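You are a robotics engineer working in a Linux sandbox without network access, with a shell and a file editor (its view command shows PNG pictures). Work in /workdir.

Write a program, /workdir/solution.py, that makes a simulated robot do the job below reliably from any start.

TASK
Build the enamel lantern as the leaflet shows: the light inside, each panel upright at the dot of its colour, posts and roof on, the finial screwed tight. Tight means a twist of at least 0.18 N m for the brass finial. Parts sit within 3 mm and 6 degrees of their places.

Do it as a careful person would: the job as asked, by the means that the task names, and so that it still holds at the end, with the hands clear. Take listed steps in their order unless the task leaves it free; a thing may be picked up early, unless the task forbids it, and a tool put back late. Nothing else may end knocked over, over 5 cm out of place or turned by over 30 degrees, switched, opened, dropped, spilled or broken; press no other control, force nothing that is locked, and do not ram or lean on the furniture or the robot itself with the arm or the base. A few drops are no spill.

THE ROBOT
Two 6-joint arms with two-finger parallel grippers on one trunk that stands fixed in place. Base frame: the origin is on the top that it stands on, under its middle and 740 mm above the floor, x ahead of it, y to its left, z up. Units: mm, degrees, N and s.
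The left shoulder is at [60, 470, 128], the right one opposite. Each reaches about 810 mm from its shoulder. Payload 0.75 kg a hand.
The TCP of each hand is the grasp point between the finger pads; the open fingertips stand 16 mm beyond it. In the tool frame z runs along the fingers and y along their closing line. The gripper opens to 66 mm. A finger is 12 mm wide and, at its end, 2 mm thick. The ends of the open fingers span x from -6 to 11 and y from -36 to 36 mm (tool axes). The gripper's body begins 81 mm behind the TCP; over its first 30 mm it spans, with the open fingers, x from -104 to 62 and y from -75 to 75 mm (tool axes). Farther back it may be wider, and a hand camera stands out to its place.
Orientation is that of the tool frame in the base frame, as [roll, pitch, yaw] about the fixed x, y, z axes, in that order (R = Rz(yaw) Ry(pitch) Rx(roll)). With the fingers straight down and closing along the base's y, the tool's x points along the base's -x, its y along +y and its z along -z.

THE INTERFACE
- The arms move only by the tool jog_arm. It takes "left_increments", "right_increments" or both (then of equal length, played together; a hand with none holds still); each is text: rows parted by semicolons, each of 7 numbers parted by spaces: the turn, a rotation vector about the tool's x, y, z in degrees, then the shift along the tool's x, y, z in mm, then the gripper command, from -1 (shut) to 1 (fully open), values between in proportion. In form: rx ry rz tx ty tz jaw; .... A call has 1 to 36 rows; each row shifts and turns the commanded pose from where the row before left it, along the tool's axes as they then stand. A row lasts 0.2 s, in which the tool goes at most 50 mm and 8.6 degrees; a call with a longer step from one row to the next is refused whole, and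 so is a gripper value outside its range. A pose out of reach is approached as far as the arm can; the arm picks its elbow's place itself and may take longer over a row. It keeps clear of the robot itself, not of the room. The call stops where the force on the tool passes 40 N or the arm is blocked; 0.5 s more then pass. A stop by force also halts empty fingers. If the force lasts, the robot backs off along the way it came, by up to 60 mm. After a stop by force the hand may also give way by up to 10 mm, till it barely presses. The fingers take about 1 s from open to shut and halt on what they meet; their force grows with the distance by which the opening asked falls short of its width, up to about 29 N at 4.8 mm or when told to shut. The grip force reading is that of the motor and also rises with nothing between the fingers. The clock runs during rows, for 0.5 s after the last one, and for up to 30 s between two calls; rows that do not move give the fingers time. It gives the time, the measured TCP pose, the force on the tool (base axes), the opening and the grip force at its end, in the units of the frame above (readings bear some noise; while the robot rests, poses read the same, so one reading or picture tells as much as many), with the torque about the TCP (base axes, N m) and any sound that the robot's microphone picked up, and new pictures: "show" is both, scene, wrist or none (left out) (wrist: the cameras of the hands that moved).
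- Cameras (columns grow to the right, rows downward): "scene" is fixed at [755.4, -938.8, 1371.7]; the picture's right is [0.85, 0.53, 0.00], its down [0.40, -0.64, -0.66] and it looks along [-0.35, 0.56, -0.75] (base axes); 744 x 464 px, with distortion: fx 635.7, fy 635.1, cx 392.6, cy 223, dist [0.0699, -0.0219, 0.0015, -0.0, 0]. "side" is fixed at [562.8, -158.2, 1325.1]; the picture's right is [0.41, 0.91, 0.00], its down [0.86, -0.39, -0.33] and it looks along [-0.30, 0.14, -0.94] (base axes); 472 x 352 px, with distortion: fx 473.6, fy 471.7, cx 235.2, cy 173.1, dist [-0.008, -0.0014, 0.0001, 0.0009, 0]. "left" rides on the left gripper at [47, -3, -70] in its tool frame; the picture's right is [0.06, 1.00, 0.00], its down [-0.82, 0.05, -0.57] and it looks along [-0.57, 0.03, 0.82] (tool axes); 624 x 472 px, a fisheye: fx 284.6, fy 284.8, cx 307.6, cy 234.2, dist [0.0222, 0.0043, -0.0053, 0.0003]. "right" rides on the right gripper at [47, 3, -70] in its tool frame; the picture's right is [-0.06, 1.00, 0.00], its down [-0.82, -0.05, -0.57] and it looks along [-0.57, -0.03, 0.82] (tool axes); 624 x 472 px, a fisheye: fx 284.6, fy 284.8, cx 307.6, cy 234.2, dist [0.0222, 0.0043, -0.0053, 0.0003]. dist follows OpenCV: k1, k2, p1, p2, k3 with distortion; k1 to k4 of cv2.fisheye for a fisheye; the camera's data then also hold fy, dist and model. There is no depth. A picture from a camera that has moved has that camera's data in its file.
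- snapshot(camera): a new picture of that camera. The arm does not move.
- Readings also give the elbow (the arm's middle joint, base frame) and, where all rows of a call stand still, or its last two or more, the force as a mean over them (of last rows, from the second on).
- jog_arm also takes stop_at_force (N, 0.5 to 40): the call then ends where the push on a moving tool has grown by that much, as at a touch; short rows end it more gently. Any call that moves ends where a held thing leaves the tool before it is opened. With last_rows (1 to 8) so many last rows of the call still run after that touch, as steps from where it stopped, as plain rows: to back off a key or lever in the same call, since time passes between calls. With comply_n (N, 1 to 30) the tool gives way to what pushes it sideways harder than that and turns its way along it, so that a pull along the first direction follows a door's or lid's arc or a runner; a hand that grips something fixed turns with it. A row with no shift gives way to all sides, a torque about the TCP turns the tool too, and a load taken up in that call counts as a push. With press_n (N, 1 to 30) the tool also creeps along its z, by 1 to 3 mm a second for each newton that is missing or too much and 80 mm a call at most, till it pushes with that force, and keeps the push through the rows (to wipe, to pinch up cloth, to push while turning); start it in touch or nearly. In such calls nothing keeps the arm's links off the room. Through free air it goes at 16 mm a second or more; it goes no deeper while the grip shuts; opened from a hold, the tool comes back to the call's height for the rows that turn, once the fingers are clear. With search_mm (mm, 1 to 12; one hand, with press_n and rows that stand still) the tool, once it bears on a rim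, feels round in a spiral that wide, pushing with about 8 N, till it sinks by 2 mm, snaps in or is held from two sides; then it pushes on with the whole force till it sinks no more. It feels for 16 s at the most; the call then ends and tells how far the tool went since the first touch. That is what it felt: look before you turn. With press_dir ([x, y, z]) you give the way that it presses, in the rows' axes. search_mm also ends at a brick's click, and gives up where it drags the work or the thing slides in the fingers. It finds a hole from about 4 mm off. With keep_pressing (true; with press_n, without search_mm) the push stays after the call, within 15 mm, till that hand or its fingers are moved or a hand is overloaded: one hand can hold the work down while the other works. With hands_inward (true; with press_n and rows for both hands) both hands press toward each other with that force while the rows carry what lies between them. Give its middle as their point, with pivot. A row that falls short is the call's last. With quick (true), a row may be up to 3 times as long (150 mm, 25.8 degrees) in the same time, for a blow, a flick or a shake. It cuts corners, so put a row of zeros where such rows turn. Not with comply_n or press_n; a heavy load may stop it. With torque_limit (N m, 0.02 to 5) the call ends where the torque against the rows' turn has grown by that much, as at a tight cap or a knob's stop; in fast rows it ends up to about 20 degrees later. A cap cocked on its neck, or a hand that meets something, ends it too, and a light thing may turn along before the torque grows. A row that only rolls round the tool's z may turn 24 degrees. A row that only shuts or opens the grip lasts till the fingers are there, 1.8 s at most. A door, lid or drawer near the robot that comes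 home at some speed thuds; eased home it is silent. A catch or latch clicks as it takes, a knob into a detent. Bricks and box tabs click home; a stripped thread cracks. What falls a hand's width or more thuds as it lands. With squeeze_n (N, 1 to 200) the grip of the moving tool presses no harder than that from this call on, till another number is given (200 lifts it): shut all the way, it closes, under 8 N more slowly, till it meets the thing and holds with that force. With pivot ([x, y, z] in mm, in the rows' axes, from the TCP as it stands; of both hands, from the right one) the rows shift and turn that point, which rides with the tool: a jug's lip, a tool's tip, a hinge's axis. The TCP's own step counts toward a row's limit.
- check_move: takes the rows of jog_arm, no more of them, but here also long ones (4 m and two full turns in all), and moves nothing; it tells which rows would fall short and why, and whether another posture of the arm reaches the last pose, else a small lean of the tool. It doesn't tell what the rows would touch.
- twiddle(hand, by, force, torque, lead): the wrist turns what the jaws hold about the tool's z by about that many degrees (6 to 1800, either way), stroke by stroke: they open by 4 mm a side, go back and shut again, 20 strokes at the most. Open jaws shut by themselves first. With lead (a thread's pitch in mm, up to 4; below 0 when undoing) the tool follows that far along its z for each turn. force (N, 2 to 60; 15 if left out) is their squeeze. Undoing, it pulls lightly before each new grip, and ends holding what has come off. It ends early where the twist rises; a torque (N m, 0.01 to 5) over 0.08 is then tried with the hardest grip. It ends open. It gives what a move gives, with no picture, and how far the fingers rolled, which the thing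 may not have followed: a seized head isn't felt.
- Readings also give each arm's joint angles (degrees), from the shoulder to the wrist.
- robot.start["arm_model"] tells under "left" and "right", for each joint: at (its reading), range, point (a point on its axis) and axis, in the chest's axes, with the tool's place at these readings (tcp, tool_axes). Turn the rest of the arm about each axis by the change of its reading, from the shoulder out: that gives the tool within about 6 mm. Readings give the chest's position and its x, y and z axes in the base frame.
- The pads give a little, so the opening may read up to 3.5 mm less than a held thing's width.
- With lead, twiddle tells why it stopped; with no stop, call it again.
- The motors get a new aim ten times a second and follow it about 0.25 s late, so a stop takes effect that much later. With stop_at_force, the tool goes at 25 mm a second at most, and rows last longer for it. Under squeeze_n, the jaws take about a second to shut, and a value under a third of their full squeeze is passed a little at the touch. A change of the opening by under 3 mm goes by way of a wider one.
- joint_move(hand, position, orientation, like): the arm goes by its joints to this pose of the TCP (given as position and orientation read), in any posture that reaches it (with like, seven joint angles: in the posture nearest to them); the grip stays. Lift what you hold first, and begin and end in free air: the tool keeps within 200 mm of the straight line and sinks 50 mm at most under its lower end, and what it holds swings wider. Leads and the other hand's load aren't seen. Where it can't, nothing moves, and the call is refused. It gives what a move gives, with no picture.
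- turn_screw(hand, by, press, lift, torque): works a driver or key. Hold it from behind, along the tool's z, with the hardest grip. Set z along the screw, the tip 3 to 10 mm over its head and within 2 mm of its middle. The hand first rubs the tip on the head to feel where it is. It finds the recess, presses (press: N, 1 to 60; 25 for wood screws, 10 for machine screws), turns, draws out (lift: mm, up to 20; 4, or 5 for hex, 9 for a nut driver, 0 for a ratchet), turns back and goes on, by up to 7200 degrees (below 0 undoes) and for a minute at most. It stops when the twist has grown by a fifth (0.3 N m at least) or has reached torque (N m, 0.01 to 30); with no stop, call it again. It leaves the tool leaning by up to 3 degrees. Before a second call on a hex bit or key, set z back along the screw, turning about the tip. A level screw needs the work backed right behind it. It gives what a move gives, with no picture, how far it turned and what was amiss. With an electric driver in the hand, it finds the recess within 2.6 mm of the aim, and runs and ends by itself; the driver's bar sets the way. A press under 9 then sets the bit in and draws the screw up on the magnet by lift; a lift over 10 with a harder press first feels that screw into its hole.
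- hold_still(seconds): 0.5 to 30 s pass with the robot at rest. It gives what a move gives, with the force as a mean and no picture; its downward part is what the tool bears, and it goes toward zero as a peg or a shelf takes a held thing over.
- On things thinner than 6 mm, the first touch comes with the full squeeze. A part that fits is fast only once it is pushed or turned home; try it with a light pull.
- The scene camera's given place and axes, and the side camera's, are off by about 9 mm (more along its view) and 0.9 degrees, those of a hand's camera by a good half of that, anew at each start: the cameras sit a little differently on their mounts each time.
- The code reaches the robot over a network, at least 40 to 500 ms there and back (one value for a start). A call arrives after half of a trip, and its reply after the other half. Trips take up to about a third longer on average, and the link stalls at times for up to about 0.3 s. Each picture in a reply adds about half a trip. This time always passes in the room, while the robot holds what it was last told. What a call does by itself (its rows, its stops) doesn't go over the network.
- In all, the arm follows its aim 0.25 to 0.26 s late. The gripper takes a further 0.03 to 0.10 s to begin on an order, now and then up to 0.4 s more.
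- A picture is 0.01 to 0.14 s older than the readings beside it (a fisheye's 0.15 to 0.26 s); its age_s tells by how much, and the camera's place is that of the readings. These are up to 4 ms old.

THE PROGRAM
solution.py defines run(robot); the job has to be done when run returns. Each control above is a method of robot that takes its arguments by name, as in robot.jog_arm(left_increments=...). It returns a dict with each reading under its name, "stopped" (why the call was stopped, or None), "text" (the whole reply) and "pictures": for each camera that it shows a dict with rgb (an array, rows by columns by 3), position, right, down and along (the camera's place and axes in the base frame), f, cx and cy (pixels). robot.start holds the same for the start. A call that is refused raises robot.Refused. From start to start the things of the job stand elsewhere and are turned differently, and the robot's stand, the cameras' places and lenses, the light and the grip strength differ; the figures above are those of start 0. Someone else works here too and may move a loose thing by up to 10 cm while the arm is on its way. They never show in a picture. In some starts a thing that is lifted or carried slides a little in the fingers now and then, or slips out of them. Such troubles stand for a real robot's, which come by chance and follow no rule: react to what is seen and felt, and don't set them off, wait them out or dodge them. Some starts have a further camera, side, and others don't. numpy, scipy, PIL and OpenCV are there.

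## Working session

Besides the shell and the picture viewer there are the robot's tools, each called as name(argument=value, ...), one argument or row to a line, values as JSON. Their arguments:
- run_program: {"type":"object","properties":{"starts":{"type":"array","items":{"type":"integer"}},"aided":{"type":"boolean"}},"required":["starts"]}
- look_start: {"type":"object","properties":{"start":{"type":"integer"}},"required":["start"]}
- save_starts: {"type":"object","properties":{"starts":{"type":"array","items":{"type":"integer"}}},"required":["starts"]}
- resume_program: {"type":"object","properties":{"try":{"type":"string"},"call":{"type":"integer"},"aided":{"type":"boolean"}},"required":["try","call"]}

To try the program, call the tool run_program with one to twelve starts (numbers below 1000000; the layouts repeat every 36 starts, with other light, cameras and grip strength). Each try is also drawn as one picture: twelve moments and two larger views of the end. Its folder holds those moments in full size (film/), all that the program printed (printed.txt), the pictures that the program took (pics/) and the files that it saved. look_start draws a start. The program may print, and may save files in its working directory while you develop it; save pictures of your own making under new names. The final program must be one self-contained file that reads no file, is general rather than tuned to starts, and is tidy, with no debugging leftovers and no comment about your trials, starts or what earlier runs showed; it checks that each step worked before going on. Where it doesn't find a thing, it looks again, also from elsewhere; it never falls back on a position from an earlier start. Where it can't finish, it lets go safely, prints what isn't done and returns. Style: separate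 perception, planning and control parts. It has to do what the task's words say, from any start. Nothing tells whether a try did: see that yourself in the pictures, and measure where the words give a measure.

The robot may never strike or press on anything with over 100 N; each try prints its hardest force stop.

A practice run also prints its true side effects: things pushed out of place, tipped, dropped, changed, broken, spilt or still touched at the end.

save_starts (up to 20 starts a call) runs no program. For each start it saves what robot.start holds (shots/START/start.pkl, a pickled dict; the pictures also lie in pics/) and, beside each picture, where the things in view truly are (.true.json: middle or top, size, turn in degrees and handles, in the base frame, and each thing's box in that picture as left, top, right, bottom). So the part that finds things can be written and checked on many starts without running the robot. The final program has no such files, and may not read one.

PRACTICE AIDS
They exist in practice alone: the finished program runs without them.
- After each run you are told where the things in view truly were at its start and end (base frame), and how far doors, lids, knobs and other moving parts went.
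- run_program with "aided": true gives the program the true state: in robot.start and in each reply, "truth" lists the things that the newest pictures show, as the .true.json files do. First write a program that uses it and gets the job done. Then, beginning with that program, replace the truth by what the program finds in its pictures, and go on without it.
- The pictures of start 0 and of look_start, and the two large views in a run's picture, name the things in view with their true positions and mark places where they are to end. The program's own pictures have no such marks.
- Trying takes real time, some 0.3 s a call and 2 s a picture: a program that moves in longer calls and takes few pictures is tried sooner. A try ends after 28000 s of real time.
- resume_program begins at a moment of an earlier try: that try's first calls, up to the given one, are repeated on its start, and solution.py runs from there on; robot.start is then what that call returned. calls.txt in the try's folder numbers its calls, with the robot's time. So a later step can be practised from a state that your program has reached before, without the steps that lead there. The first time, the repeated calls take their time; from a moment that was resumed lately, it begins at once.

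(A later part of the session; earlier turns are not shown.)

```bash
cd /workdir; cat src/60_control.py src/20_robot.py; cat build.py dev/hooks.py
```

```text
# ----------------------------------------------------------------------------------------------
# Control
# ----------------------------------------------------------------------------------------------

# How far each joint trails its command because of friction.
PLAY = np.array([0.4, 0.8, 0.45, 0.25, 0.3, 0.4])
SWING = np.array([0.6, 0.5, 0.5, 0.6, 0.6, 0.8])  # how far each swings out to take up that play
MOST_SAG = 25.0  # a hand that ends farther from its aim has met something


class Hand:
    """Drives one arm through lists of joint readings, making up for the joints' friction."""

    def __init__(self, robot, side):
        self.robot, self.side = robot, side
        self.arm = Arm(side, robot.start)
        self.read(robot.start)
        self.aim = self.joints  # the readings that the present command should lead to
        self.slack = np.zeros(6)  # which way each joint trails, from -1 to 1
        self.asked_opening = FULL_OPENING
        self.thing, self.held = None, None  # what is in the fingers, and its pose in the tool frame

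    def read(self, reply):
        self.reply = reply
        self.joints = self.arm.drawn_joints(self.arm.read_pose(reply))
        self.opening = reply[self.side + "_opening"]

    @property
    def pose(self):
        return self.arm.pose(self.joints)

    @property
    def wrist(self):
        """The last joint's angle, counted about the tool's z axis."""
        return self.arm.sign * self.aim[5]

    @property
    def twisting(self):
        """The torque with which the motor turns the tool about its z axis."""
        return -self.pose[:3, 2] @ self.reply[self.side + "_ft_torque"]

    @property
    def loaded(self):
        """Whether the opening is that of the thing which should be in the fingers."""
        return self.thing is not None and abs(self.opening - self.thing.part.width + 1) < 4

    def router(self, world):
        if self.thing is None:
            return Router(self.arm, world.obstacles(), self.asked_opening)
        return carrier(self.arm, world, self.thing, self.held)

    def view(self):
        """The picture that came with the last reply."""
        return View(self.arm, self.joints, self.opening, self.reply["pictures"][self.side])

    def rows(self, path):
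        rows, before = [], self.arm.drawn_pose(self.aim + PLAY * self.slack)
        for joints in path:
            self.slack = np.clip(self.slack + (joints - self.aim) / 0.08, -1, 1)
            self.aim = joints
            pose = self.arm.drawn_pose(joints + PLAY * self.slack)
            rows.append(np.r_[twist(inv(before) @ pose), self.asked_opening / FULL_OPENING * 2 - 1])
            before = pose
        return np.array(rows)

    def play(self, path, heed=1.0, look=False, **options):
        """Goes through the readings, one a row.  Later moves make up for the share `heed` of the miss
        at the end: all of it after a long move, half after a repeated one, none after a touch."""
        aim, slack = self.aim, self.slack
        rows = self.rows([*path, *[path[-1]] * 5] if look else path)
        if norm(rows[:, :3], axis=1).max() > 8.5 or norm(rows[:, 3:6], axis=1).max() > 49:
            options["quick"] = True
        for first in range(0, len(rows), 36):
            if look and first + 36 >= len(rows):
                options["show"] = "wrist"
            text = ";".join(" ".join(f"{value:.4f}" for value in row) for row in rows[first:first + 36])
            try:
                self.read(self.robot.jog_arm(**{self.side + "_increments": text}, **options))
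            except self.robot.Refused as refusal:
                self.aim, self.slack = self.joints if first else aim, slack
                raise Trouble(f"the {self.side} arm does not move: {refusal}") from refusal
            if self.reply["stopped"]:
                self.aim, self.slack = self.joints, np.zeros(6)
                raise Stop(f"the {self.side} arm {self.reply['stopped']}")
        if heed and norm((self.arm.pose(self.aim) - self.pose)[:3, 3]) > MOST_SAG:
            raise Stop(f"the {self.side} arm is held back")
        self.aim = self.aim + heed * (self.joints - self.aim)
        return self.view() if look else None

    def paced(self, leg, speed=1.0):
        """Rows along a leg that begin and end gently."""
        leg = np.array(leg)
        length = sum(rows_needed(self.arm, a, b) for a, b in zip(leg, leg[1:])) / speed
        count = int(np.ceil(length + min(2, 2 * np.sqrt(length))))
        pace = np.minimum(np.minimum(np.arange(count) + 1, count - np.arange(count)), 3)
        at = np.cumsum(pace) / pace.sum() * (len(leg) - 1)
        return list(np.array([np.interp(at, np.arange(len(leg)), column) for column in leg.T]).T)

    def travel(self, router, goal, speed=1.0, look=False):
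        legs = router.any_route(self.joints, goal)
        if legs is None:
            raise Trouble(f"there is no free way for the {self.side} arm")
        return self.play([joints for leg in legs for joints in self.paced(leg, speed)], look=look)

    def reach(self, pose):
        joints = self.arm.joints(pose, spare=-4)
        if joints is None:
            raise Trouble(f"the {self.side} arm does not reach that far")
        return joints

    def line(self, start, poses, pitch):
        """Rows from these readings straight through the poses, about pitch apart."""
        path = [start]
        for pose in poses:
            step = twist(inv(self.arm.pose(path[-1])) @ pose)
            leg = straight(self.arm, path[-1], pose, int(max(norm(step[3:]), 3 * norm(step[:3])) / pitch) + 1)
            if leg is None:
                raise Trouble(f"the {self.side} arm does not reach that far")
            path += leg[1:]
        return path[1:]

    def slide(self, poses, pitch, **options):
        return self.play(self.line(self.aim, poses, pitch), **options)

    def run_in(self, poses, back=(), **options):
        """Goes by way of `back` to the first pose, swings out a little and comes slowly through the
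        rest.  Each joint so arrives from one side, and friction acts the same on every try."""
        first = self.reach(poses[0])
        ahead = self.line(first, poses[1:], 2.5)
        way = np.where(ahead[len(ahead) // 2] - first < -0.1, -1, 1)
        swing = [first - part * SWING * way for part in (0.5, 1, 1, 0.67, 0.33, 0)]
        return self.play(self.line(self.aim, [*back, poses[0]], 7) + swing + ahead, **options)

    def arrive(self, router, pose):
        """Travels to a pose and comes the last of the way slowly from above; returns the view there."""
        goal = self.reach(pose)
        above = self.arm.joints(shifted(pose, 10 * Z), spare=-3)
        if above is None or router.clearance(above) < min(router.clearance(goal), 4):
            return self.travel(router, goal, look=True)
        self.travel(router, above)
        return self.run_in([self.arm.pose(above), pose], look=True)

    def rise(self, height, **options):
        """Goes straight up by that much, or as far as the arm reaches."""
        start = self.pose
        while height > 3 and self.arm.joints(shifted(start, height * Z), spare=-3) is None:
            height -= 3
        return self.slide([shifted(start, height * Z)], 5, **options)

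    def sink(self, depth, pitch):
        """Lowers the command by that much, whether the hand can follow or not."""
        self.slide([shifted(self.arm.pose(self.aim), -depth * Z)], pitch, heed=0)

    def roll(self, angle, pace, about=np.zeros(3), advance=0.0, **options):
        """Turns the hand about a line along its fingers through a point in the tool frame."""
        start = self.arm.pose(self.aim) @ frame(position=about)
        path = [self.reach(start @ spun(part * angle) @ frame(position=part * advance * Z - about))
                for part in np.linspace(0, 1, int(abs(angle) / pace) + 2)[1:]]
        self.play(path, heed=0, **options)

    def spread(self):
        """Lets empty fingers open fully with the next move, which clears the camera's view."""
        if self.thing is None:
            self.asked_opening = FULL_OPENING

    def set_opening(self, opening):
        self.asked_opening = min(opening, FULL_OPENING)
        self.play([self.aim], heed=0)
# ----------------------------------------------------------------------------------------------
# Model of the robot
# ----------------------------------------------------------------------------------------------

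UPPER_ARM = np.array([60.0, 0.0, 300.0])
FOREARM = 300.0
WRIST_TO_TCP = 199.5
FULL_OPENING = 66.0
PAD = np.array([4.5, 0.0, 12.0])  # where the fingers bear on a thing, in the tool frame

# The part of the joints' ranges that is used: off their stops, the stretched arm and the straight wrist.
JOINT_LOW = np.array([-120, -80, 30, -115, 20, -168])
JOINT_HIGH = np.array([120, 66, 165, 115, 121, 168])

# One finger's corners in the tool frame; y counts outward from its pad.
FINGER = {"heel": (-23.28, 6.12, -45.05), "far tip": (-0.99, -0.13, 15.87),
          "near tip": (10.1, -0.05, 15.98), "nail": (9.35, 3.6, 12.47), "back": (18.05, 22.96, -31.24),
          "window 1": (9.99, 6.93, -43.3), "window 2": (6.21, 5.23, -24.27),
          "window 3": (-2.96, 7.63, -55.55), "window 4": (8.02, 7.43, -55.57)}


def tool_rotation(yaw, lean=0.0, roll=0.0):
    """Fingers down, the camera looking toward the yaw; leaning tips the fingers back toward it."""
    return turn(yaw * Z) @ np.diag([-1.0, 1.0, -1.0]) @ turn(lean * Y) @ turn(roll * X)


class Arm:
    """An arm's kinematics, with the errors of its readings and of its camera's mount."""

    def __init__(self, side, start):
        self.side = side
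        self.sign = 1 if side == "right" else -1
        self.shoulder = np.array([60.0, -470.0 * self.sign, 128.0])
        self.offsets = np.zeros(6)
        self.shift = np.zeros(3)
        self.rest = self.joints(frame(tool_rotation(60 * self.sign), (300, -430 * self.sign, 260)))
        picture = start["pictures"][side]
        axes = Rotation.from_matrix(np.c_[picture["right"], picture["down"], picture["along"]])
        self.mount = inv(self.read_pose(start)) @ frame(axes.as_matrix(), picture["position"])

    def read_pose(self, reply):
        rotation = Rotation.from_euler("xyz", reply[self.side + "_orientation"], degrees=True)
        return frame(rotation.as_matrix(), reply[self.side + "_position"])

    def links(self, joints):
        """The upper arm's corner, the elbow, the wrist and the tool's pose, by the drawing."""
        upper = turn(self.sign * joints[0] * Z) @ turn(joints[1] * Y)
        lower = upper @ turn(joints[2] * Y)
        tool = (lower @ turn(self.sign * joints[3] * Z) @ turn(joints[4] * Y)
                @ turn(self.sign * joints[5] * Z))
        elbow = self.shoulder + upper @ UPPER_ARM
        wrist = elbow + FOREARM * lower[:, 2]
        return self.shoulder + UPPER_ARM[2] * upper[:, 2], elbow, wrist, frame(tool, wrist + WRIST_TO_TCP * tool[:, 2])

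    def drawn_pose(self, joints):
        return self.links(joints)[-1]

    def drawn_joints(self, pose):
        """The inverse of drawn_pose; beyond reach the arm comes out stretched."""
        wrist = pose[:3, 3] - WRIST_TO_TCP * pose[:3, 2] - self.shoulder
        upper = norm(UPPER_ARM)
        kink = np.arctan2(UPPER_ARM[0], UPPER_ARM[2])
        bend = np.arccos(np.clip((wrist @ wrist - upper ** 2 - FOREARM ** 2) / (2 * upper * FOREARM), -1, 1))
        rise = (np.arctan2(norm(wrist[:2]), wrist[2]) - kink
                - np.arctan2(FOREARM * np.sin(bend), upper + FOREARM * np.cos(bend)))
        swing, rise, bend = bearing(wrist), np.degrees(rise), np.degrees(bend + kink)
        rest = (turn(swing * Z) @ turn((rise + bend) * Y)).T @ pose[:3, :3]
        return np.array([self.sign * swing, rise, bend, self.sign * bearing(rest[:, 2]),
                         np.degrees(np.arccos(np.clip(rest[2, 2], -1, 1))),
                         self.sign * bearing((-rest[2, 0], rest[2, 1]))])

    def pose(self, joints):
        """Where the tool truly is at these readings."""
        return shifted(self.drawn_pose(joints + self.offsets), self.shift)

    def joints(self, pose, spare=0.0):
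        """The readings at which the tool truly has this pose; None where that is out of range."""
        joints = self.drawn_joints(shifted(pose, -self.shift)) - self.offsets
        joints[5] = wrapped(joints[5])
        if np.all(joints >= JOINT_LOW + spare) and np.all(joints <= JOINT_HIGH - spare):
            return joints
        return None

    def stretched_joints(self, pose, spare):
        """The same, with the fingers tipped away from the shoulder as little as it takes to get there."""
        axis = unit(np.cross(pose[:3, 3] - self.shoulder, Z))
        for angle in range(0, 31, 2):
            joints = self.joints(frame(turn(angle * axis) @ pose[:3, :3], pose[:3, 3]), spare)
            if joints is not None:
                return joints
        return None


def ball_row(a, b, count):
    """Balls (x, y, z, radius) evenly from a to b."""
    return np.linspace(a, b, count)


def finger_balls(opening):
    one = np.vstack([ball_row((0.2, 1.1, 14.8, 1.2), (-21, 10, -45, 4), 14),
                     ball_row((8.9, 1.1, 14.8, 1.2), (15, 10, -45, 4), 14),
                     ball_row((1, 2.5, 11, 1.5), (-14, 19, -32, 4), 8),
                     ball_row((8.2, 2.5, 11, 1.5), (14.5, 19, -32, 4), 8),
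                     ball_row((-14, 20, -48, 14), (14, 20, -48, 14), 3),
                     ball_row((-14, 20, -68, 14), (14, 20, -68, 14), 3)]) + [0, opening / 2, 0, 0]
    return np.vstack([one, one * [1, -1, 1, 1]])


BODY_BALLS = np.vstack([
    *(ball_row((x, -66, -87, 10), (x, 66, -87, 10), 11) for x in (-8, 8)),  # the fingers' rail
    ball_row((51, 0, -82, 11), (20, 0, -86, 6), 4),  # the camera
    *(ball_row((-32, y, -95, 10), (-32, y, -125, 10), 3) for y in (-14, 14)),  # the motor
    *(ball_row((-103, y, -103, 9), (-70, y, -121, 11), 4) for y in (-14, 0, 14)),  # the box on its bracket
    *(ball_row((-112, y, -115, 9), (-45, y, -128, 9), 5) for y in (-14, 14)),
    ball_row((-5, 0, -125, 34), (-5, 0, -WRIST_TO_TCP, 42), 4)]) + [0, 0, 0, 3]

TABLE = Solid.box((-440, -650, -100), (375, 650, 0))
FIXTURES = [Solid.cylinder(24, 0, 900), Solid.cylinder(52, 0, 95),  # the trunk and its foot
            *(Solid.cylinder(70, 0, 190, (60, y)) for y in (-470, 470)),  # the shoulders
            *(Solid.cylinder(112, 0, 22, (60, y)) for y in (-470, 470)),  # their feet
            Solid.box((-440, -230, 0), (-100, 230, 320)),  # the leaflet
            Solid.box((-500, 640, 0), (900, 700, 900)), Solid.box((-500, -900, 0), (-300, 700, 900))]  # walls


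import glob,sys,re
src=''.join(open(f).read() for f in sorted(glob.glob('/workdir/src/*.py'))).rstrip()+'\n'
clean=''.join(l for l in src.splitlines(True) if not re.match(r'\s*(log|note|mark)\(',l))
open('/workdir/dev/sol.py','w').write(clean)
compile(clean,'sol.py','exec')
if len(sys.argv)>1:
    if sys.argv[1]=='final': src=clean
    else:
        src+='\n\n'+open('/workdir/dev/hooks.py').read()
        for a in sys.argv[1:]:
            if '=' in a: src+='\n'+a+'\n'
            elif a!='dev': src+='\n\n'+open(f'/workdir/dev/{a}.py').read()
    open('/workdir/solution.py','w').write(src)
    compile(src,'solution.py','exec')
print(clean.count('\n'),'lines')
# ---------------- development hooks
import pickle as _pk, time as _tm, traceback as _tb, sys as _sys, os as _os
cv2.setNumThreads(1)
np.set_printoptions(precision=2, suppress=True, linewidth=220)
_S = dict(n=0, calls=0, t=0, truth=None, t0=_tm.time(), job=None)
def log(*a):
    with open('log.txt', 'a') as f: print(f"[{_S['calls']} t{_S['t']:.0f} v{_S['n']-1}]", *[round(float(x),2) if isinstance(x,(float,np.floating)) else x for x in a], file=f)
def note(kind, view, *sp):
    _pk.dump([(s.name, p) for s, p in zip(sp[::2], sp[1::2])], open(f'v/{view.n}.note', 'wb'))
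def _leans(T):
    T = T['things'] if isinstance(T, dict) else T
    b = [t for t in T if 'base' in t['name']]
    if b: _S['b'] = np.array(b[0]['centre'])
    if 'b' not in _S: return
    L = _S.setdefault('L', {}); ch = False
    for t in T:
        d = np.array(t['centre']) - _S['b']
        if 'panel' in t['name'] and norm(d[:2]) < 70 and t['centre'][2] < 76.5:
            k = int(bearing(d) % 360 // 10 * 10); k = min(list(L) + [k], key=lambda j: abs(wrapped(j - k)) - 25 * (j in L)); x = round(norm(d[:2]) - 57.15)
            if abs(L.get(k, 99) - x) > 1: L[k] = x; ch = True
    if ch: log('LEANS', L)
_play = Hand.play
def _p(self, path, heed=1.0, **k):
    a, sl = self.aim, self.slack
    r = _play(self, path, heed, **k)
    with open('moves.txt', 'a') as f: print(_S['calls'], self.arm.sign, heed, len(path), self.opening, *np.r_[a, path[-1], self.joints, sl, self.slack].round(3), file=f)
    return r
Hand.play = _p
class _Spy:
    def __init__(s, r): s._r = r; s.start = r.start; s.Refused = r.Refused
    def __getstate__(s): return {}
    def __getattr__(s, k):
        if k.startswith('_'): raise AttributeError(k)
        f = getattr(s._r, k)
        def g(**kw):
            t0 = _tm.time(); r = f(**kw); _S['calls'] += 1; _S['t'] = r.get('t', _S['t'])
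            if r.get('truth'): _S['truth'] = r['truth']; _leans(r['truth'])
            with open('replies.txt', 'a') as o: print(_S['calls'], k, round(_tm.time() - t0, 1), {a: b for a, b in kw.items() if 'incr' not in a}, r['text'].replace('\n', ' | '), file=o)
            if r.get('stopped'): log('STOPPED', r['stopped'])
            return r
        return g
_view = Hand.view
def _v(self):
    v = _view(self); v.n = _S['n']; _S['n'] += 1
    _os.makedirs('v', exist_ok=True)
    a = self.arm
    _pk.dump(dict(side=self.side, joints=self.joints, opening=self.opening, pic=self.reply['pictures'][self.side], truth=self.reply.get('truth'),
                  cal=(a.offsets, a.shift, a.mount), t=_S['t']), open(f'v/{v.n}.pkl', 'wb'))
    return v
Hand.view = _v
_cal = Surveyor.calibrate
def _c(s):
    _cal(s)
    _pk.dump({k: (h.arm.offsets, h.arm.shift, h.arm.mount) for k, h in s.hands.items()} | {'base': s.world.base_pose}, open('cal.pkl', 'wb'))
Surveyor.calibrate = _c
_PARTS = {p.name: p for p in (LIGHT, FINIAL, POST, ROOF, *PANELS.values())}
def mark(job):
    w = job.world
    st = dict(hands={k: (h.arm.offsets, h.arm.shift, h.arm.mount, h.aim, h.slack, h.asked_opening) for k, h in job.hands.items()},
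              base=w.base_pose, dots=w.dots, clutter=[tuple(s) for s in w.clutter],
              things=[dict(vars(t), part=t.part.name) for t in w.things], calls=_S['calls'],
              busy=job.surveyor.hand.side, spots=w.spots, loads={k: (w.things.index(f.thing), f.held) for k, f in job.hands.items() if f.thing},
              job=(job.twist, job.checked, job.mishaps, job.fitter.spin), steps=[(p.name, s) for p, s in job.steps])
    _os.makedirs('m', exist_ok=True); _pk.dump(st, open(f"m/{_S['calls']}.pkl", 'wb')); log('MARK')
def restore(job, st):
    w = job.world
    for k, h in job.hands.items(): h.arm.offsets, h.arm.shift, h.arm.mount, h.aim, h.slack, h.asked_opening = st['hands'][k]
    w.base_pose, w.dots, w.clutter = st['base'], st['dots'], [Solid(*s) for s in st['clutter']]
    w.anchor = shifted(levelled(w.base_pose), -w.base_pose[2, 3] * Z)
    w.things = [Thing(**{k: v for k, v in dict(t, part=_PARTS[(t.get('colour', '') + ' ' + t['part']).strip()]).items() if k != 'colour'}) for t in st['things']]
    for k, (i, held) in st['loads'].items(): job.hands[k].thing, job.hands[k].held = w.things[i], held
    _S['calls'] = st['calls']; job.surveyor.hand = job.hands[st.get('busy') or 'right']; w.spots = st.get('spots', np.load('/workdir/dev/spots.npy'))
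    _pk.dump({k: (h.arm.offsets, h.arm.shift, h.arm.mount) for k, h in job.hands.items()} | {'base': w.base_pose}, open('cal.pkl', 'wb'))
    job.steps = [(_PARTS[n], s) for n, s in st['steps']] if 'steps' in st else leaflet_steps(w, job.arms)
    if 'job' in st: job.twist, job.checked, job.mishaps, job.fitter.spin = st['job']
RESUME = None
def resumed(job): job.build(); log('twist', job.twist); job.clear_away()
_run = run
def run(robot):
    try:
        if RESUME:
            r, c = RESUME.split(':')
            robot = _Spy(robot); s0 = _pk.load(open('/workdir/shots/0/start.pkl', 'rb'))
            real = robot.start; robot.start = s0
            job = Job(robot); robot.start = real
            for h in job.hands.values(): h.read(real)
            restore(job, _pk.load(open(f'/workdir/runs/{r}/m/{c}.pkl', 'rb')))
            resumed(job)
        else: _run(_Spy(robot))
    except Trouble as e: log('TROUBLE', e)
    except Exception: log('EXC', _tb.format_exc()[-700:])
    log('END real', round(_tm.time() - _S['t0']), 'cpu', round(_tm.process_time()))
```

```bash
cd /workdir; cat src/40_perception.py
```

```text
# ----------------------------------------------------------------------------------------------
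# Perception
# ----------------------------------------------------------------------------------------------

def sample(image, pixels):
    """The image's values at pixels given as an array of rows by columns by 2."""
    return cv2.remap(image, pixels.astype(np.float32), None, cv2.INTER_LINEAR, borderMode=cv2.BORDER_REPLICATE)


def hue_within(hue, low, high, soft):
    return ramp(abs(wrapped(hue - (low + high) / 2)), (high - low) / 2 + soft, (high - low) / 2)


# How much a pixel looks like each material, from its hue, saturation and value.
COLOURS = {
    "brass": lambda h, s, v: hue_within(h, 30, 62, 8) * ramp(s, 0.3, 0.5) * ramp(v, 0.15, 0.3),
    "gleam": lambda h, s, v: ramp(v - cv2.GaussianBlur(v, (0, 0), 3), -0.02, 0.12),
    "grey": lambda h, s, v: np.maximum(ramp(s, 0.22, 0.12), ramp(v, 0.3, 0.2)),
    "red": lambda h, s, v: hue_within(h, -14, 12, 8) * ramp(s, 0.25, 0.45) * ramp(v, 0.1, 0.2),
    "lacquer": lambda h, s, v: hue_within(h, -14, 8, 14) * ramp(s, 0.3, 0.55) * ramp(v, 0.03, 0.08),
    "blue": lambda h, s, v: hue_within(h, 215, 260, 12) * ramp(s, 0.25, 0.45) * ramp(v, 0.05, 0.12),
    "teal": lambda h, s, v: hue_within(h, 158, 195, 10) * ramp(s, 0.35, 0.6) * ramp(v, 0.05, 0.12),
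    "cream": lambda h, s, v: hue_within(h, 33, 65, 10) * ramp(s, 0.55, 0.42) * ramp(s, 0.03, 0.1) * ramp(v, 0.4, 0.55),
    "pale": lambda h, s, v: ramp(s, 0.5, 0.38) * ramp(v, 0.5, 0.68) * (1 - hue_within(h, 100, 180, 20) * ramp(s, 0.1, 0.2)),
    "yellow": lambda h, s, v: hue_within(h, 38, 62, 8) * ramp(s, 0.2, 0.4) * ramp(v, 0.12, 0.25),
    "enamel": lambda h, s, v: np.max([COLOURS[name](h, s, v) for name in ("brass", "blue", "teal")], 0),
}
ENAMELS = tuple(PANELS)
LEANS = sorted(np.arange(-8, 8.1, 0.25), key=abs)


class View:
    """A hand camera's picture and where it was taken."""

    def __init__(self, arm, joints, opening, picture):
        self.arm, self.joints, self.opening = arm, joints, opening
        self.rgb = np.asarray(picture["rgb"], np.float32)
        self.focal = np.array([picture["f"], picture["fy"]])
        self.centre = np.array([picture["cx"], picture["cy"]])
        self.distortion = np.r_[np.asarray(picture["dist"])[::-1], 1]
        self.colours = {}
        self.refresh()

    def refresh(self):
        """Takes over the arm's present calibration."""
        self.tool = self.arm.pose(self.joints)
        self.camera = self.tool @ self.arm.mount
        self.eye = self.camera[:3, 3]
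        blind = np.ones(self.rgb.shape[:2], np.uint8)
        cv2.circle(blind, tuple(map(int, self.centre)), int(1.14 * self.focal[0]), 0, -1)
        blind[[0, -1]] = blind[:, [0, -1]] = 1
        self.field = 1 - cv2.dilate(blind, np.ones((9, 9))).astype(np.float32)
        for outline in Fingers(self.opening).outlines():
            cv2.fillPoly(blind, [np.round(self.project(carry(self.tool, outline))).astype(np.int32)], 1)
        self.clear = 1 - cv2.dilate(blind, np.ones((9, 9))).astype(np.float32)

    def project(self, points):
        seen = (points - self.eye) @ self.camera[:3, :3]
        radius = np.hypot(seen[..., 0], seen[..., 1]) + 1e-9
        angle = np.minimum(np.arctan2(radius, seen[..., 2]), 1.7)
        scale = angle * np.polyval(self.distortion, angle * angle) / radius
        return seen[..., :2] * scale[..., None] * self.focal + self.centre

    def shows(self, points, blockers=()):
        """Which points are in the picture and hidden neither by a finger nor by these solids."""
        pixels = self.project(points)[None]
        between = abs((points - self.tool[:3, 3]) @ self.tool[:3, 1]) < self.opening / 2 + 2
        shown = np.where(between, sample(self.field, pixels)[0], sample(self.clear, pixels)[0]) > 0.5
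        for solid in blockers:
            shown &= ~solid.hides(self.eye, points)
        return shown

    def edges_of(self, shape, pose, blockers):
        edges = shape.edges(carry(inv(pose), self.eye))
        return edges.where(self.shows(carry(pose, edges.points), blockers)) if len(edges.points) else edges

    def colour(self, name):
        if name not in self.colours:
            smooth = cv2.GaussianBlur(self.rgb / 255, (0, 0), 0.7)
            hsv = cv2.split(cv2.cvtColor(smooth, cv2.COLOR_RGB2HSV))
            self.colours[name] = COLOURS[name](*hsv).astype(np.float32)
        return self.colours[name]

    def normals(self, edges, pose):
        """The edges' pixels, and the outward normals there."""
        pixels = self.project(carry(pose, edges.points))
        along = unit(self.project(carry(pose, edges.points + 0.05 * edges.along)) - pixels)
        outward = self.project(carry(pose, edges.points + 0.05 * edges.outward)) - pixels
        normals = along[:, ::-1] * [-1, 1]
        return pixels, normals * np.where((normals * outward).sum(1) < 0, -1, 1)[:, None]

    def find_edges(self, edges, pixels, normals, reach):
        """Seeks an edge along each normal: how far off it lies in pixels, and its contrast."""
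        step, span = 0.25, 3
        offsets = np.arange(-reach - 1, reach + 1.01, step)
        across = normals[:, None, ::-1] * [-1, 1]
        line = pixels[:, None] + offsets[:, None] * normals[:, None]
        profile = sum(cv2.remap(self.rgb, (line + k * across).astype(np.float32), None, cv2.INTER_CUBIC,
                                borderMode=cv2.BORDER_REPLICATE) for k in (-1, 0, 1)) / 3
        drop = edges.drop((profile[:, :-2 * span] - profile[:, 2 * span:]).swapaxes(0, 1)).T
        offsets = offsets[span:-span]
        middle = drop[:, 1:-1]
        peaks = np.where((middle >= drop[:, :-2]) & (middle > drop[:, 2:]), middle, 0)
        best = (peaks * np.exp(-0.5 * (offsets[1:-1] / (0.8 * reach)) ** 2)).argmax(1)
        rows = np.arange(len(best))
        before, at, after = (drop[rows, best + k] for k in range(3))
        fine = np.clip(0.5 * (before - after) / np.minimum(before - 2 * at + after, -1e-6), -1, 1)
        return offsets[best + 1] + step * fine, peaks[rows, best]


class Fit(namedtuple("Fit", "pose sought share support information")):
    """sought: the number of edge samples in view; share: the part of them that were found where the
    pose puts them; support: their number, weighed by how sharp and how near they are; information:
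    the inverse covariance of the pose's twist about the pivot."""

    @property
    def confirms(self):
        return self.share > 0.45 and self.support > 15

    @property
    def refutes(self):
        return self.share < 0.35 and self.sought > 60


WIDE = (7, 5, 4, 3, 2, 1.5, 1.5)  # how far from a shape its edges are sought, round by round, in pixels


def fit_edges(shape, guess, views, spread, reaches=WIDE, blockers=(), pivot=None, masked=True):
    """Moves a shape from the guess till its edges lie on those in the views.

    The pose is expected to differ from the guess by a twist of about `spread`, in the frame `pivot`
    (else its own)."""
    pivot = guess if pivot is None else pivot
    inner, state = inv(pivot) @ guess, np.zeros(6)
    information = stiffness = np.diag(1 / np.square(spread))
    noise = 0.5 if len(views) == 1 else 1.0
    errors, sought = np.zeros(0), 0
    for step, reach in enumerate(reaches):
        pose = pivot @ motion(state) @ inner
        if step in (0, 3):
            shown = [view.edges_of(shape, pose, blockers) if masked else shape.edges(None) for view in views]
        matches, sought = [], sum(len(edges.points) for edges in shown)
        for view, edges in zip(views, shown):
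            if len(edges.points):
                pixels, normals = view.normals(edges, pose)
                offsets, contrast = view.find_edges(edges, pixels, normals, reach)
                good = contrast > 9
                matches.append((view, edges.points[good], (pixels + offsets[:, None] * normals)[good],
                                normals[good], ramp(contrast[good], 0, 35)))
        if not sum(len(match[1]) for match in matches):
            return Fit(pose, sought, 0.0, 0, stiffness)

        moved = np.array([pivot @ motion(state + nudge) @ inner for nudge in 0.01 * np.eye(7, 6, -1)])
        misses = np.hstack([((view.project(carry_each(moved, points)) - pixels) * normals).sum(2)
                            for view, points, pixels, normals, _ in matches])
        errors, slopes = misses[0], (misses[1:] - misses[0]).T / 0.01
        trust = np.concatenate([match[4] for match in matches])
        change = np.zeros(6)
        for scale in (0.6, 0.4, 0.3, 0.25, 0.25):
            weights = trust / (1 + ((errors + slopes @ change) / (2 * noise * scale * reach)) ** 2) / noise ** 2
            information = slopes.T @ (weights[:, None] * slopes) + stiffness
            change = -np.linalg.solve(information, slopes.T @ (weights * errors) + stiffness @ state)
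        state, errors = state + change, errors + slopes @ change
    support = trust @ np.exp(-0.5 * (errors / noise) ** 2)
    share = (abs(errors) < 1.5 * noise).sum() / sought
    return Fit(pivot @ motion(state) @ inner, sought, share, support, information)


def search(marks, views, stances, low, high, step=2.5, known=(), count=4, apart=10):
    """The best places for a shape's marks between two corners (x, y), as a list of poses.

    Each stance is a pose at x = y = 0.  The outlines of the known solids are left out of the pictures."""
    margin = int(max(norm(carry(stance, points)[:, :2], axis=1).max()
                     for stance in stances for _, _, points in marks) / step) + 2
    xs, ys = (np.arange(a - margin * step, b + (margin + 1) * step, step) for a, b in zip(low, high))
    cells = np.stack(np.meshgrid(xs, ys, [0.0], indexing="ij"), -1)[:, :, 0]
    size = len(xs) - 2 * margin, len(ys) - 2 * margin
    masks = [uncovered(view, known) for view in views]
    names = sorted({name for name, _, _ in marks})
    layers = {}

    def layer(level):
        if level not in layers:
            pixels = [view.project(cells + level * step * Z) for view in views]
            seen = [sample(mask, p) for mask, p in zip(masks, pixels)]
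            total = np.maximum(sum(seen), min(2, len(views)))
            layers[level] = {name: sum(s * sample(view.colour(name), p)
                                       for view, p, s in zip(views, pixels, seen)) / total for name in names}
        return layers[level]

    scores = np.zeros((len(stances), *size), np.float32)
    for score, stance in zip(scores, stances):
        for name, weight, points in marks:
            places = np.round(carry(stance, points) / step).astype(int) + [margin, margin, 0]
            score += weight / len(places) * sum(layer(k)[name][i:i + size[0], j:j + size[1]] for i, j, k in places)
    cells, found = cells[margin:-margin, margin:-margin], []
    while len(found) < count and scores.max() > 0:
        index, i, j = np.unravel_index(scores.argmax(), scores.shape)
        found.append(shifted(stances[index], cells[i, j]))
        near = norm(cells - cells[i, j], axis=2) < apart
        for score, stance in zip(scores, stances):
            if angle_between(stance[:3, 2], stances[index][:3, 2]) < 20:
                score[near] = 0
    return found


def marks_score(marks, poses, views, masks):
    """For each pose of a shape, how well the views show the colours that mark it."""
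    scores = np.zeros(len(poses))
    for name, weight, points in marks:
        pixels = [view.project(carry_each(poses, points)) for view in views]
        seen = [sample(mask, p) for mask, p in zip(masks, pixels)]
        shown = sum(s * sample(view.colour(name), p) for view, p, s in zip(views, pixels, seen))
        scores += weight * (shown / np.maximum(sum(seen), min(2, len(views)))).mean(1)
    return scores


def picture_score(panel, poses, view):
    """For each pose, how well the view correlates with the picture on the panel's near face."""
    behind = ((view.eye - poses[:, :3, 3]) * poses[:, :3, 0]).sum(1) < 0
    faces = np.where(behind[:, None, None], poses @ spun(180), poses)
    opponents = np.array([[0.4, 1, 0.6], [0.4, -1, 0.6], [0.4, 0, -1.2]], np.float32)
    seen = sample(view.rgb, view.project(carry_each(faces, panel.FACE))).reshape(-1, *panel.picture.shape)
    seen, painted, scores = seen @ opponents, panel.picture[None] @ opponents, 0
    for axes in ((1, 2), 1):  # against the whole face's mean colour, and against each row's
        a, b = (values - values.mean(axes, keepdims=True) for values in (seen, painted))
        scores += 0.5 * (a * b).sum((1, 2, 3)) / np.sqrt((a * a).sum((1, 2, 3)) * (b * b).sum() + 1e3)
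    return scores


def outline_score(shape, poses, view, blockers):
    """For each of some poses near the first, how much sharper the view is across the edges than along them."""
    edges = view.edges_of(shape, poses[0], blockers)
    if not len(edges.points):
        return np.zeros(len(poses))
    normals, pixels = view.normals(edges, poses[0])[1], view.project(carry_each(poses, edges.points))
    across, along = (sample(view.rgb, pixels - step) - sample(view.rgb, pixels + step)
                     for step in (normals, normals[:, ::-1] * [-1, 1]))
    drop = edges.drop(across) - 0.7 * norm(along, axis=2)
    return (drop / (abs(drop) + 25)).mean(1)


def shake(score, centre, width, rounds):
    """Shakes a twist, less and less, toward where it scores best: (score, twist)."""
    chance, scatter = np.random.default_rng(0), np.diag(np.square(width))
    for _ in range(rounds):
        trials = np.vstack([centre, chance.multivariate_normal(centre, scatter, 160)])
        scores = score(trials)
        best = np.argsort(scores)[-16:]
        steps, centre = trials[best] - centre, trials[best].mean(0)
        scatter = 0.25 * scatter + 0.9 * np.cov(steps.T) + 0.1 * steps.T @ steps / len(steps)
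    return scores[best].mean(), centre


def polish(shape, pose, views, spread, known=()):
    """Moves a pose to where the shape's marks score best: (score, pose)."""
    masks = [uncovered(view, known) for view in views]
    pivot, inner = pose @ frame(position=shape.middle), frame(position=-shape.middle)
    score, best = shake(lambda trials: marks_score(shape.marks, pivot @ motions(trials) @ inner, views, masks)
                        - 0.004 * ((trials / spread) ** 2).sum(1), np.zeros(6), spread, 10)
    return score, pivot @ motion(best) @ inner


# colours and outline tell, from 0 to about 1, how much what is seen there looks like the part.
Sighting = namedtuple("Sighting", "pose colours outline")


def track(part, guess, view, spread, pivot=None, blockers=()):
    """Finds a part in one view, where it has moved from the guess by a twist of about `spread` in the
    frame `pivot` (else about its middle)."""
    spread = np.array(spread, float)
    pivot = guess @ frame(position=part.middle) if pivot is None else pivot
    inner, weight = inv(pivot) @ guess, 0.3 if part.picture is None else 1.0
    marks, foot = (shown_marks(marks, guess, view, blockers)
                   for marks in (part.marks, part.foot_marks(carry(inv(guess), view.eye))))

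    def colours(poses):
        if part.picture is None:
            return marks_score(marks, poses, [view], [view.field])
        return picture_score(part, poses, view)

    def likeness(poses):
        return weight * colours(poses) + marks_score(foot, poses, [view], [view.field])

    def score(trials):
        poses = pivot @ motions(trials) @ inner
        return (likeness(poses) + 1.5 * outline_score(part, poses, view, blockers)
                - 0.05 * np.log1p(((5 * trials / (spread + 3)) ** 2).sum(1)) - 0.01 * ((trials / spread) ** 2).sum(1))

    trials = np.random.default_rng(0).normal(0, spread, (600, 6))
    scores, starts = likeness(pivot @ motions(trials) @ inner), [np.zeros(6)]
    for _ in range(2):
        starts.append(trials[scores.argmax()])
        scores[norm((trials - starts[-1]) / (spread + 1), axis=1) < 0.8] = -1
    width = np.minimum(spread, 0.7 + spread / 5)
    rough = max((shake(score, start, width, 5) for start in starts), key=lambda found: found[0])[1]
    pose = pivot @ motion(shake(score, rough, width / 3, 3)[1]) @ inner
    pose = fit_edges(part, pose, [view], np.minimum(spread, 0.7), (2, 1.5, 1.5), blockers, pivot).pose
    return Sighting(pose, colours(pose[None])[0], 1.5 * outline_score(part, pose[None], view, blockers)[0])


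def uncovered(view, solids):
    """The part of a view that shows neither the fingers nor these solids."""
    mask = view.clear.copy()
    for solid in solids:
        hull = cv2.convexHull(np.round(view.project(solid.outline())).astype(np.int32))
        cv2.fillConvexPoly(mask, hull, 0)
        cv2.polylines(mask, [hull], True, 0, 3)
    return mask


def try_place(part, pose, views, known, slop):
    """Refines a place where a part may be: how well it then matches the views, and its pose."""
    score, rough = polish(part, pose, views, slop, known)
    if score < 0.4:
        return 0, pose
    fit = fit_edges(part, rough, views, slop, (9, 6, 4, 3, 2, 1.5), known, rough @ frame(position=part.middle))
    sound = fit.share > 0.35 and angle_between(fit.pose[:3, 2], rough[:3, 2]) < 35
    return score + fit.share if sound else 0, fit.pose


def is_apart(part, pose, solids):
    return all(solid.distance(carry(pose, part.middle)) > 5 for solid in solids)


def find_parts(part, count, views, stances, low, high, known):
    """The poses of up to so many parts that the known solids do not account for."""
    found, before = [], -1
    while before < len(found) < count:
        before = len(found)
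        for pose in search(part.marks, views, stances, low, high, 3.0, known, count + 5, 0.7 * part.width):
            if len(found) < count and is_apart(part, pose, known):
                slop = part.slop if pose[2, 2] > 0.99 else loose_slop(part)
                match, pose = try_place(part, pose, views, known, slop)
                if match > 1:
                    found.append(pose)
                    known = known + [solid.moved(pose) for solid in part.solids]
    return found


def loose_slop(part):
    return np.maximum(part.slop, (8, 8, 0, 4, 4, 4))


def tumble(part, pose, views, known):
    """The best fit of a round part about the middle of this pose, with its axis tried in many directions."""
    middle = frame(position=part.middle)

    def fits(guesses, reaches):
        return sorted((fit_edges(part, guess, views, part.slop, reaches, known, guess @ middle) for guess in guesses),
                      key=lambda fit: -fit.support)

    tilts = np.degrees(np.arccos(np.linspace(1, -0.43, 60)))
    rough = fits([frame(turn(137.5 * k * Z) @ turn(tilt * Y), carry(pose, part.middle)) @ inv(middle)
                  for k, tilt in enumerate(tilts)], (8, 6, 4, 3))
    return fits([fit.pose for fit in rough[:6]], (6, 4, 3, 2, 1.5, 1.5))[0]


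def find_stance(part, near, span, views, known):
    """The pose of a part that may lie any way round, within a span of a point; None if the views show none."""
    poses = search(part.marks, views, part.rests(fallen=True), near[:2] - span, near[:2] + span, known=known, count=12)
    poses = [pose for pose in poses if is_apart(part, pose, known)]
    match, pose = max((try_place(part, pose, views, known, loose_slop(part)) for pose in poses),
                      key=lambda tried: tried[0], default=(0, None))
    if match >= 1 and part.topples:
        fit = tumble(part, pose, views, known)
        log('  tumble', fit.share, fit.support)
        match, pose = 2 * fit.share, fit.pose
    if match < 1:
        return None
    middle = frame(position=part.middle)
    if part.picture is not None:
        both = np.array([pose, pose @ middle @ spun(180, X) @ inv(middle)])
        pose = both[sum(picture_score(part, both, view) for view in views).argmax()]
    if pose[2, 2] > 0 and norm(pose[:2, 2]) * part.height < 5:
        return levelled(pose @ middle) @ inv(middle)
    return pose


def find_pushed(shape, pose, view, riders, known):
    """The pose of the base or the roof, which may have been pushed along the table with the parts
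    that ride on it, each given with its pose on the shape; None if the view does not show it."""
    def fit_at(guess):
        blockers = known + [solid.moved(guess @ seat) for part, seat in riders for solid in part.solids]
        return fit_edges(shape, guess, [view], [0.4, 0.4, 3, 4, 4, 2], (5, 4, 3, 3, 2, 1.5, 1.5), blockers)

    place = pose[:3, 3] * [1, 1, 0]
    stances = [shifted(pose @ spun(yaw), -place) for yaw in range(-28, 30, 4)]
    marks = shape.marks + [(name, weight / 4, carry(seat, points)) for part, seat in riders if part is POST
                           for name, weight, points in part.marks]
    guesses = [pose, *search(marks, [view], stances, place[:2] - 120, place[:2] + 120, 2.0, known, count=8)]
    fit = max(map(fit_at, guesses), key=lambda fit: fit.share * fit.support)
    return fit.pose if fit.share > 0.56 and fit.support > 40 else None


def plain_spots(views, known):
    """Points on the table round which the views show one even surface."""
    spots = grid(range(60, 331, 30), range(-390, 391, 30), [0])
    discs = spots[:, None] + rings((8, 16, 24), (TRAY_TOP / 2,), 16)
    unevenness = []
    for view in views:
        pixels = view.project(discs)
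        seen = np.log(sample(cv2.GaussianBlur(view.rgb, (0, 0), 1.5), pixels) + 20)
        shown = sample(uncovered(view, known), pixels).min(1) > 0.5
        unevenness.append(np.where(shown, np.ptp(seen, axis=1).max(1), np.inf))
    return spots[np.sort(unevenness, axis=0)[1] < 0.22]


def colour_shares(points, facing, views, blockers):
    """How much these points on a flat face, with this normal, look like each of the enamel's colours."""
    total, weight = np.zeros(len(ENAMELS)), 1e-6
    for view in views:
        shown = view.shows(points, blockers) * ramp(abs(unit(view.eye - points) @ facing), 0.15, 0.6)
        total += [shown @ sample(view.colour(name), view.project(points)[None])[0] for name in ENAMELS]
        weight += shown.sum()
    return total / weight


def deal_colours(shares):
    """Names the colour of each row of shares so that no colour comes more than twice."""
    rows, columns = linear_sum_assignment(np.repeat(shares, 2, axis=1), maximize=True)
    return [ENAMELS[column // 2] for column in columns]


def squared(part, held):
    """A part's pose in the tool frame as the shut fingers leave it: centred and flat on the pads."""
    pads = carry(inv(held), PAD)
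    across = held[:3, 1] if isinstance(part, Panel) else unit(Y - held[1, 2] * held[:3, 2])
    across = across * np.sign(across[1])
    rotation = turn(unit(np.cross(across, Y)) * angle_between(across, Y)) @ held[:3, :3]
    position = PAD - rotation @ pads
    return frame(rotation, position * [1, 0, 1])


def shown_marks(marks, pose, view, blockers):
    """Those marks of a part at this pose that the view shows."""
    marks = [(name, weight, points[view.shows(carry(pose, points), blockers)]) for name, weight, points in marks]
    return [mark for mark in marks if len(mark[2])]


def presence(part, pose, view, blockers):
    """How much the view shows of a part's own colour at this pose, and how much of it is in view."""
    name, _, points = part.marks[0]
    points = carry(pose, points)
    shown = view.shows(points, blockers)
    return np.array([shown @ sample(view.colour(name), view.project(points)[None])[0], shown.sum()]) / len(points)


def lean_scores(panel, pose, view, blockers):
    """For each of LEANS, how well the view shows the panel leaning by that much in its slot."""
    hinge = frame(position=panel.entry / 2 * Z)
    poses = np.array([pose @ hinge @ spun(lean, Y) @ inv(hinge) for lean in LEANS])
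    shown = view.shows(carry(pose, panel.enamel), blockers).mean()
    return ramp(shown, 0.1, 0.5) * (0.5 * picture_score(panel, poses, view)
                                    + 1.5 * outline_score(panel, poses, view, blockers))


def roof_shift(view, base_pose, seat, blockers):
    """The twist by which the roof is off its seat, in a list that is empty unless the view shows roof and base."""
    base = fit_edges(BASE, base_pose, [view], [0.2, 0.2, 2, 1, 1, 2], WIDE[2:], blockers)
    roof = fit_edges(ROOF, base_pose @ seat, [view], [0.5, 0.5, 3, 1, 1, 2], WIDE[1:])
    return [twist(inv(base.pose @ seat) @ roof.pose)] if base.confirms and roof.confirms else []


def sight_mount(view):
    """The camera's place on the hand, as the outline of the fingers in this view tells it."""
    fingers = Fingers(view.opening)
    edges = fingers.edges(None)
    shade = cv2.GaussianBlur(np.log(view.rgb.mean(2) + 15), (0, 0), 1.5)
    normals = view.normals(edges, view.tool)[1]
    offset = np.zeros(3)
    for step, steps in ((2.0, (7, 7, 13)), (0.6, (3, 3, 4))):
        lattice = np.array(list(itertools.product(*(range(-n, n + 1) for n in steps))))
        trials = offset + step * lattice @ view.arm.mount[:3, :3].T
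        pixels = view.project(carry(view.tool, edges.points + trials[:, None]))
        rise = sample(shade, pixels + 2 * normals) - sample(shade, pixels - 2 * normals)
        offset = trials[np.clip(rise, -1, 1).mean(1).argmax()]
    pivot = shifted(view.camera, view.tool[:3, :3] @ offset)
    found = fit_edges(fingers, view.tool @ frame(position=offset), [view], [0.3] * 3 + [3] * 3,
                      pivot=pivot, masked=False)
    return found._replace(pose=inv(found.pose) @ view.camera)


def calibrate_mount(arm, views):
    """Sets the camera's place on the hand from the views that show the fingers well; tells if any does."""
    fits = [sight_mount(view) for view in views]
    good = [twist(inv(arm.mount) @ fit.pose) for fit in fits if fit.share > 0.6]
    if good:
        arm.mount = arm.mount @ motion(np.median(good, 0))
        for view in views:
            view.refresh()
    return bool(good)


def calibrate_arms(arms, views, fits):
    """Sets the arms' errors so that all views show one base standing on the table.

    Returns that base's pose and how far each view is from it, in standard deviations."""
    mounts = [arm.mount for arm in arms]
    base = levelled(fits[0].pose)
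    base[2, 3] = 0
    for floor in (0.7, 0.09, 0.09):
        seen = [inv(view.camera) @ nearest_turn(fit.pose, base, 60) for view, fit in zip(views, fits)]
        noise = np.diag(np.square([floor, floor, 0.06, 0.3, 0.3, 0.35]))
        whitening = [inv(np.linalg.cholesky(inv(fit.information) + noise)) for fit in fits]
        base, errors = adjust_arms(arms, mounts, base, list(zip(views, seen, whitening)))
        for view in views:
            view.refresh()
        fits = [fit_edges(Base(), base, [view], [1, 1, 1, 3, 3, 3]) for view in views]
    return base, errors


def adjust_arms(arms, mounts, base, sightings):
    """The least-squares step of calibrate_arms."""
    spread = np.array([1.5, 0.7, 0.5, 2.5, 1.2, 4, 4, 4, 3, 0.15, 0.15, 0.15, 0.5, 0.5, 0.8])

    def apply(values):
        for arm, mount, own in zip(arms, mounts, values[3:].reshape(len(arms), -1) * spread):
            arm.offsets, arm.shift, arm.mount = own[:6], own[6:9], mount @ motion(own[9:])
        return base @ motion([0, 0, *values[:3], 0])

    def misses(values):
        moved = apply(values)
        return np.array([whitening @ twist(inv(view.arm.pose(view.joints) @ view.arm.mount @ pose) @ moved)
                         for view, pose, whitening in sightings])

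    values = np.zeros(3 + len(arms) * len(spread))
    for loss in ("linear", "soft_l1", "cauchy"):
        values = least_squares(lambda v: np.r_[misses(v).ravel(), v[3:]], values, loss=loss, f_scale=2.5,
                               max_nfev=8).x
    errors = norm(misses(values), axis=1)
    return apply(values), errors


def spot_base(view, around, span):
    """Seeks the bare base within a span of a point, with an arm not yet calibrated: a fit, or None."""
    base = Base(with_rod=False)
    stances = [shifted(spun(yaw), z * Z) for yaw in range(0, 60, 4) for z in (-15, 0, 15)]
    for pose in search(base.marks, [view], stances, around[:2] - span, around[:2] + span, 2.0, count=5):
        pose = polish(base, pose, [view], [4, 4, 2, 3, 3, 6])[1]
        fit = fit_edges(base, pose, [view], [4, 4, 4, 10, 10, 10], (4, 3, 3, 2, 2, 1.5, 1.5))
        if fit.share > 0.7 and fit.support > 110:
            return fit
    return None


def nearest_turn(pose, to, period):
    """The pose, turned about its z axis by whole periods to lie as near as can be to another."""
    apart = bearing((inv(pose) @ to)[:3, 0])
    return pose @ spun(apart - wrapped(apart, period))
```

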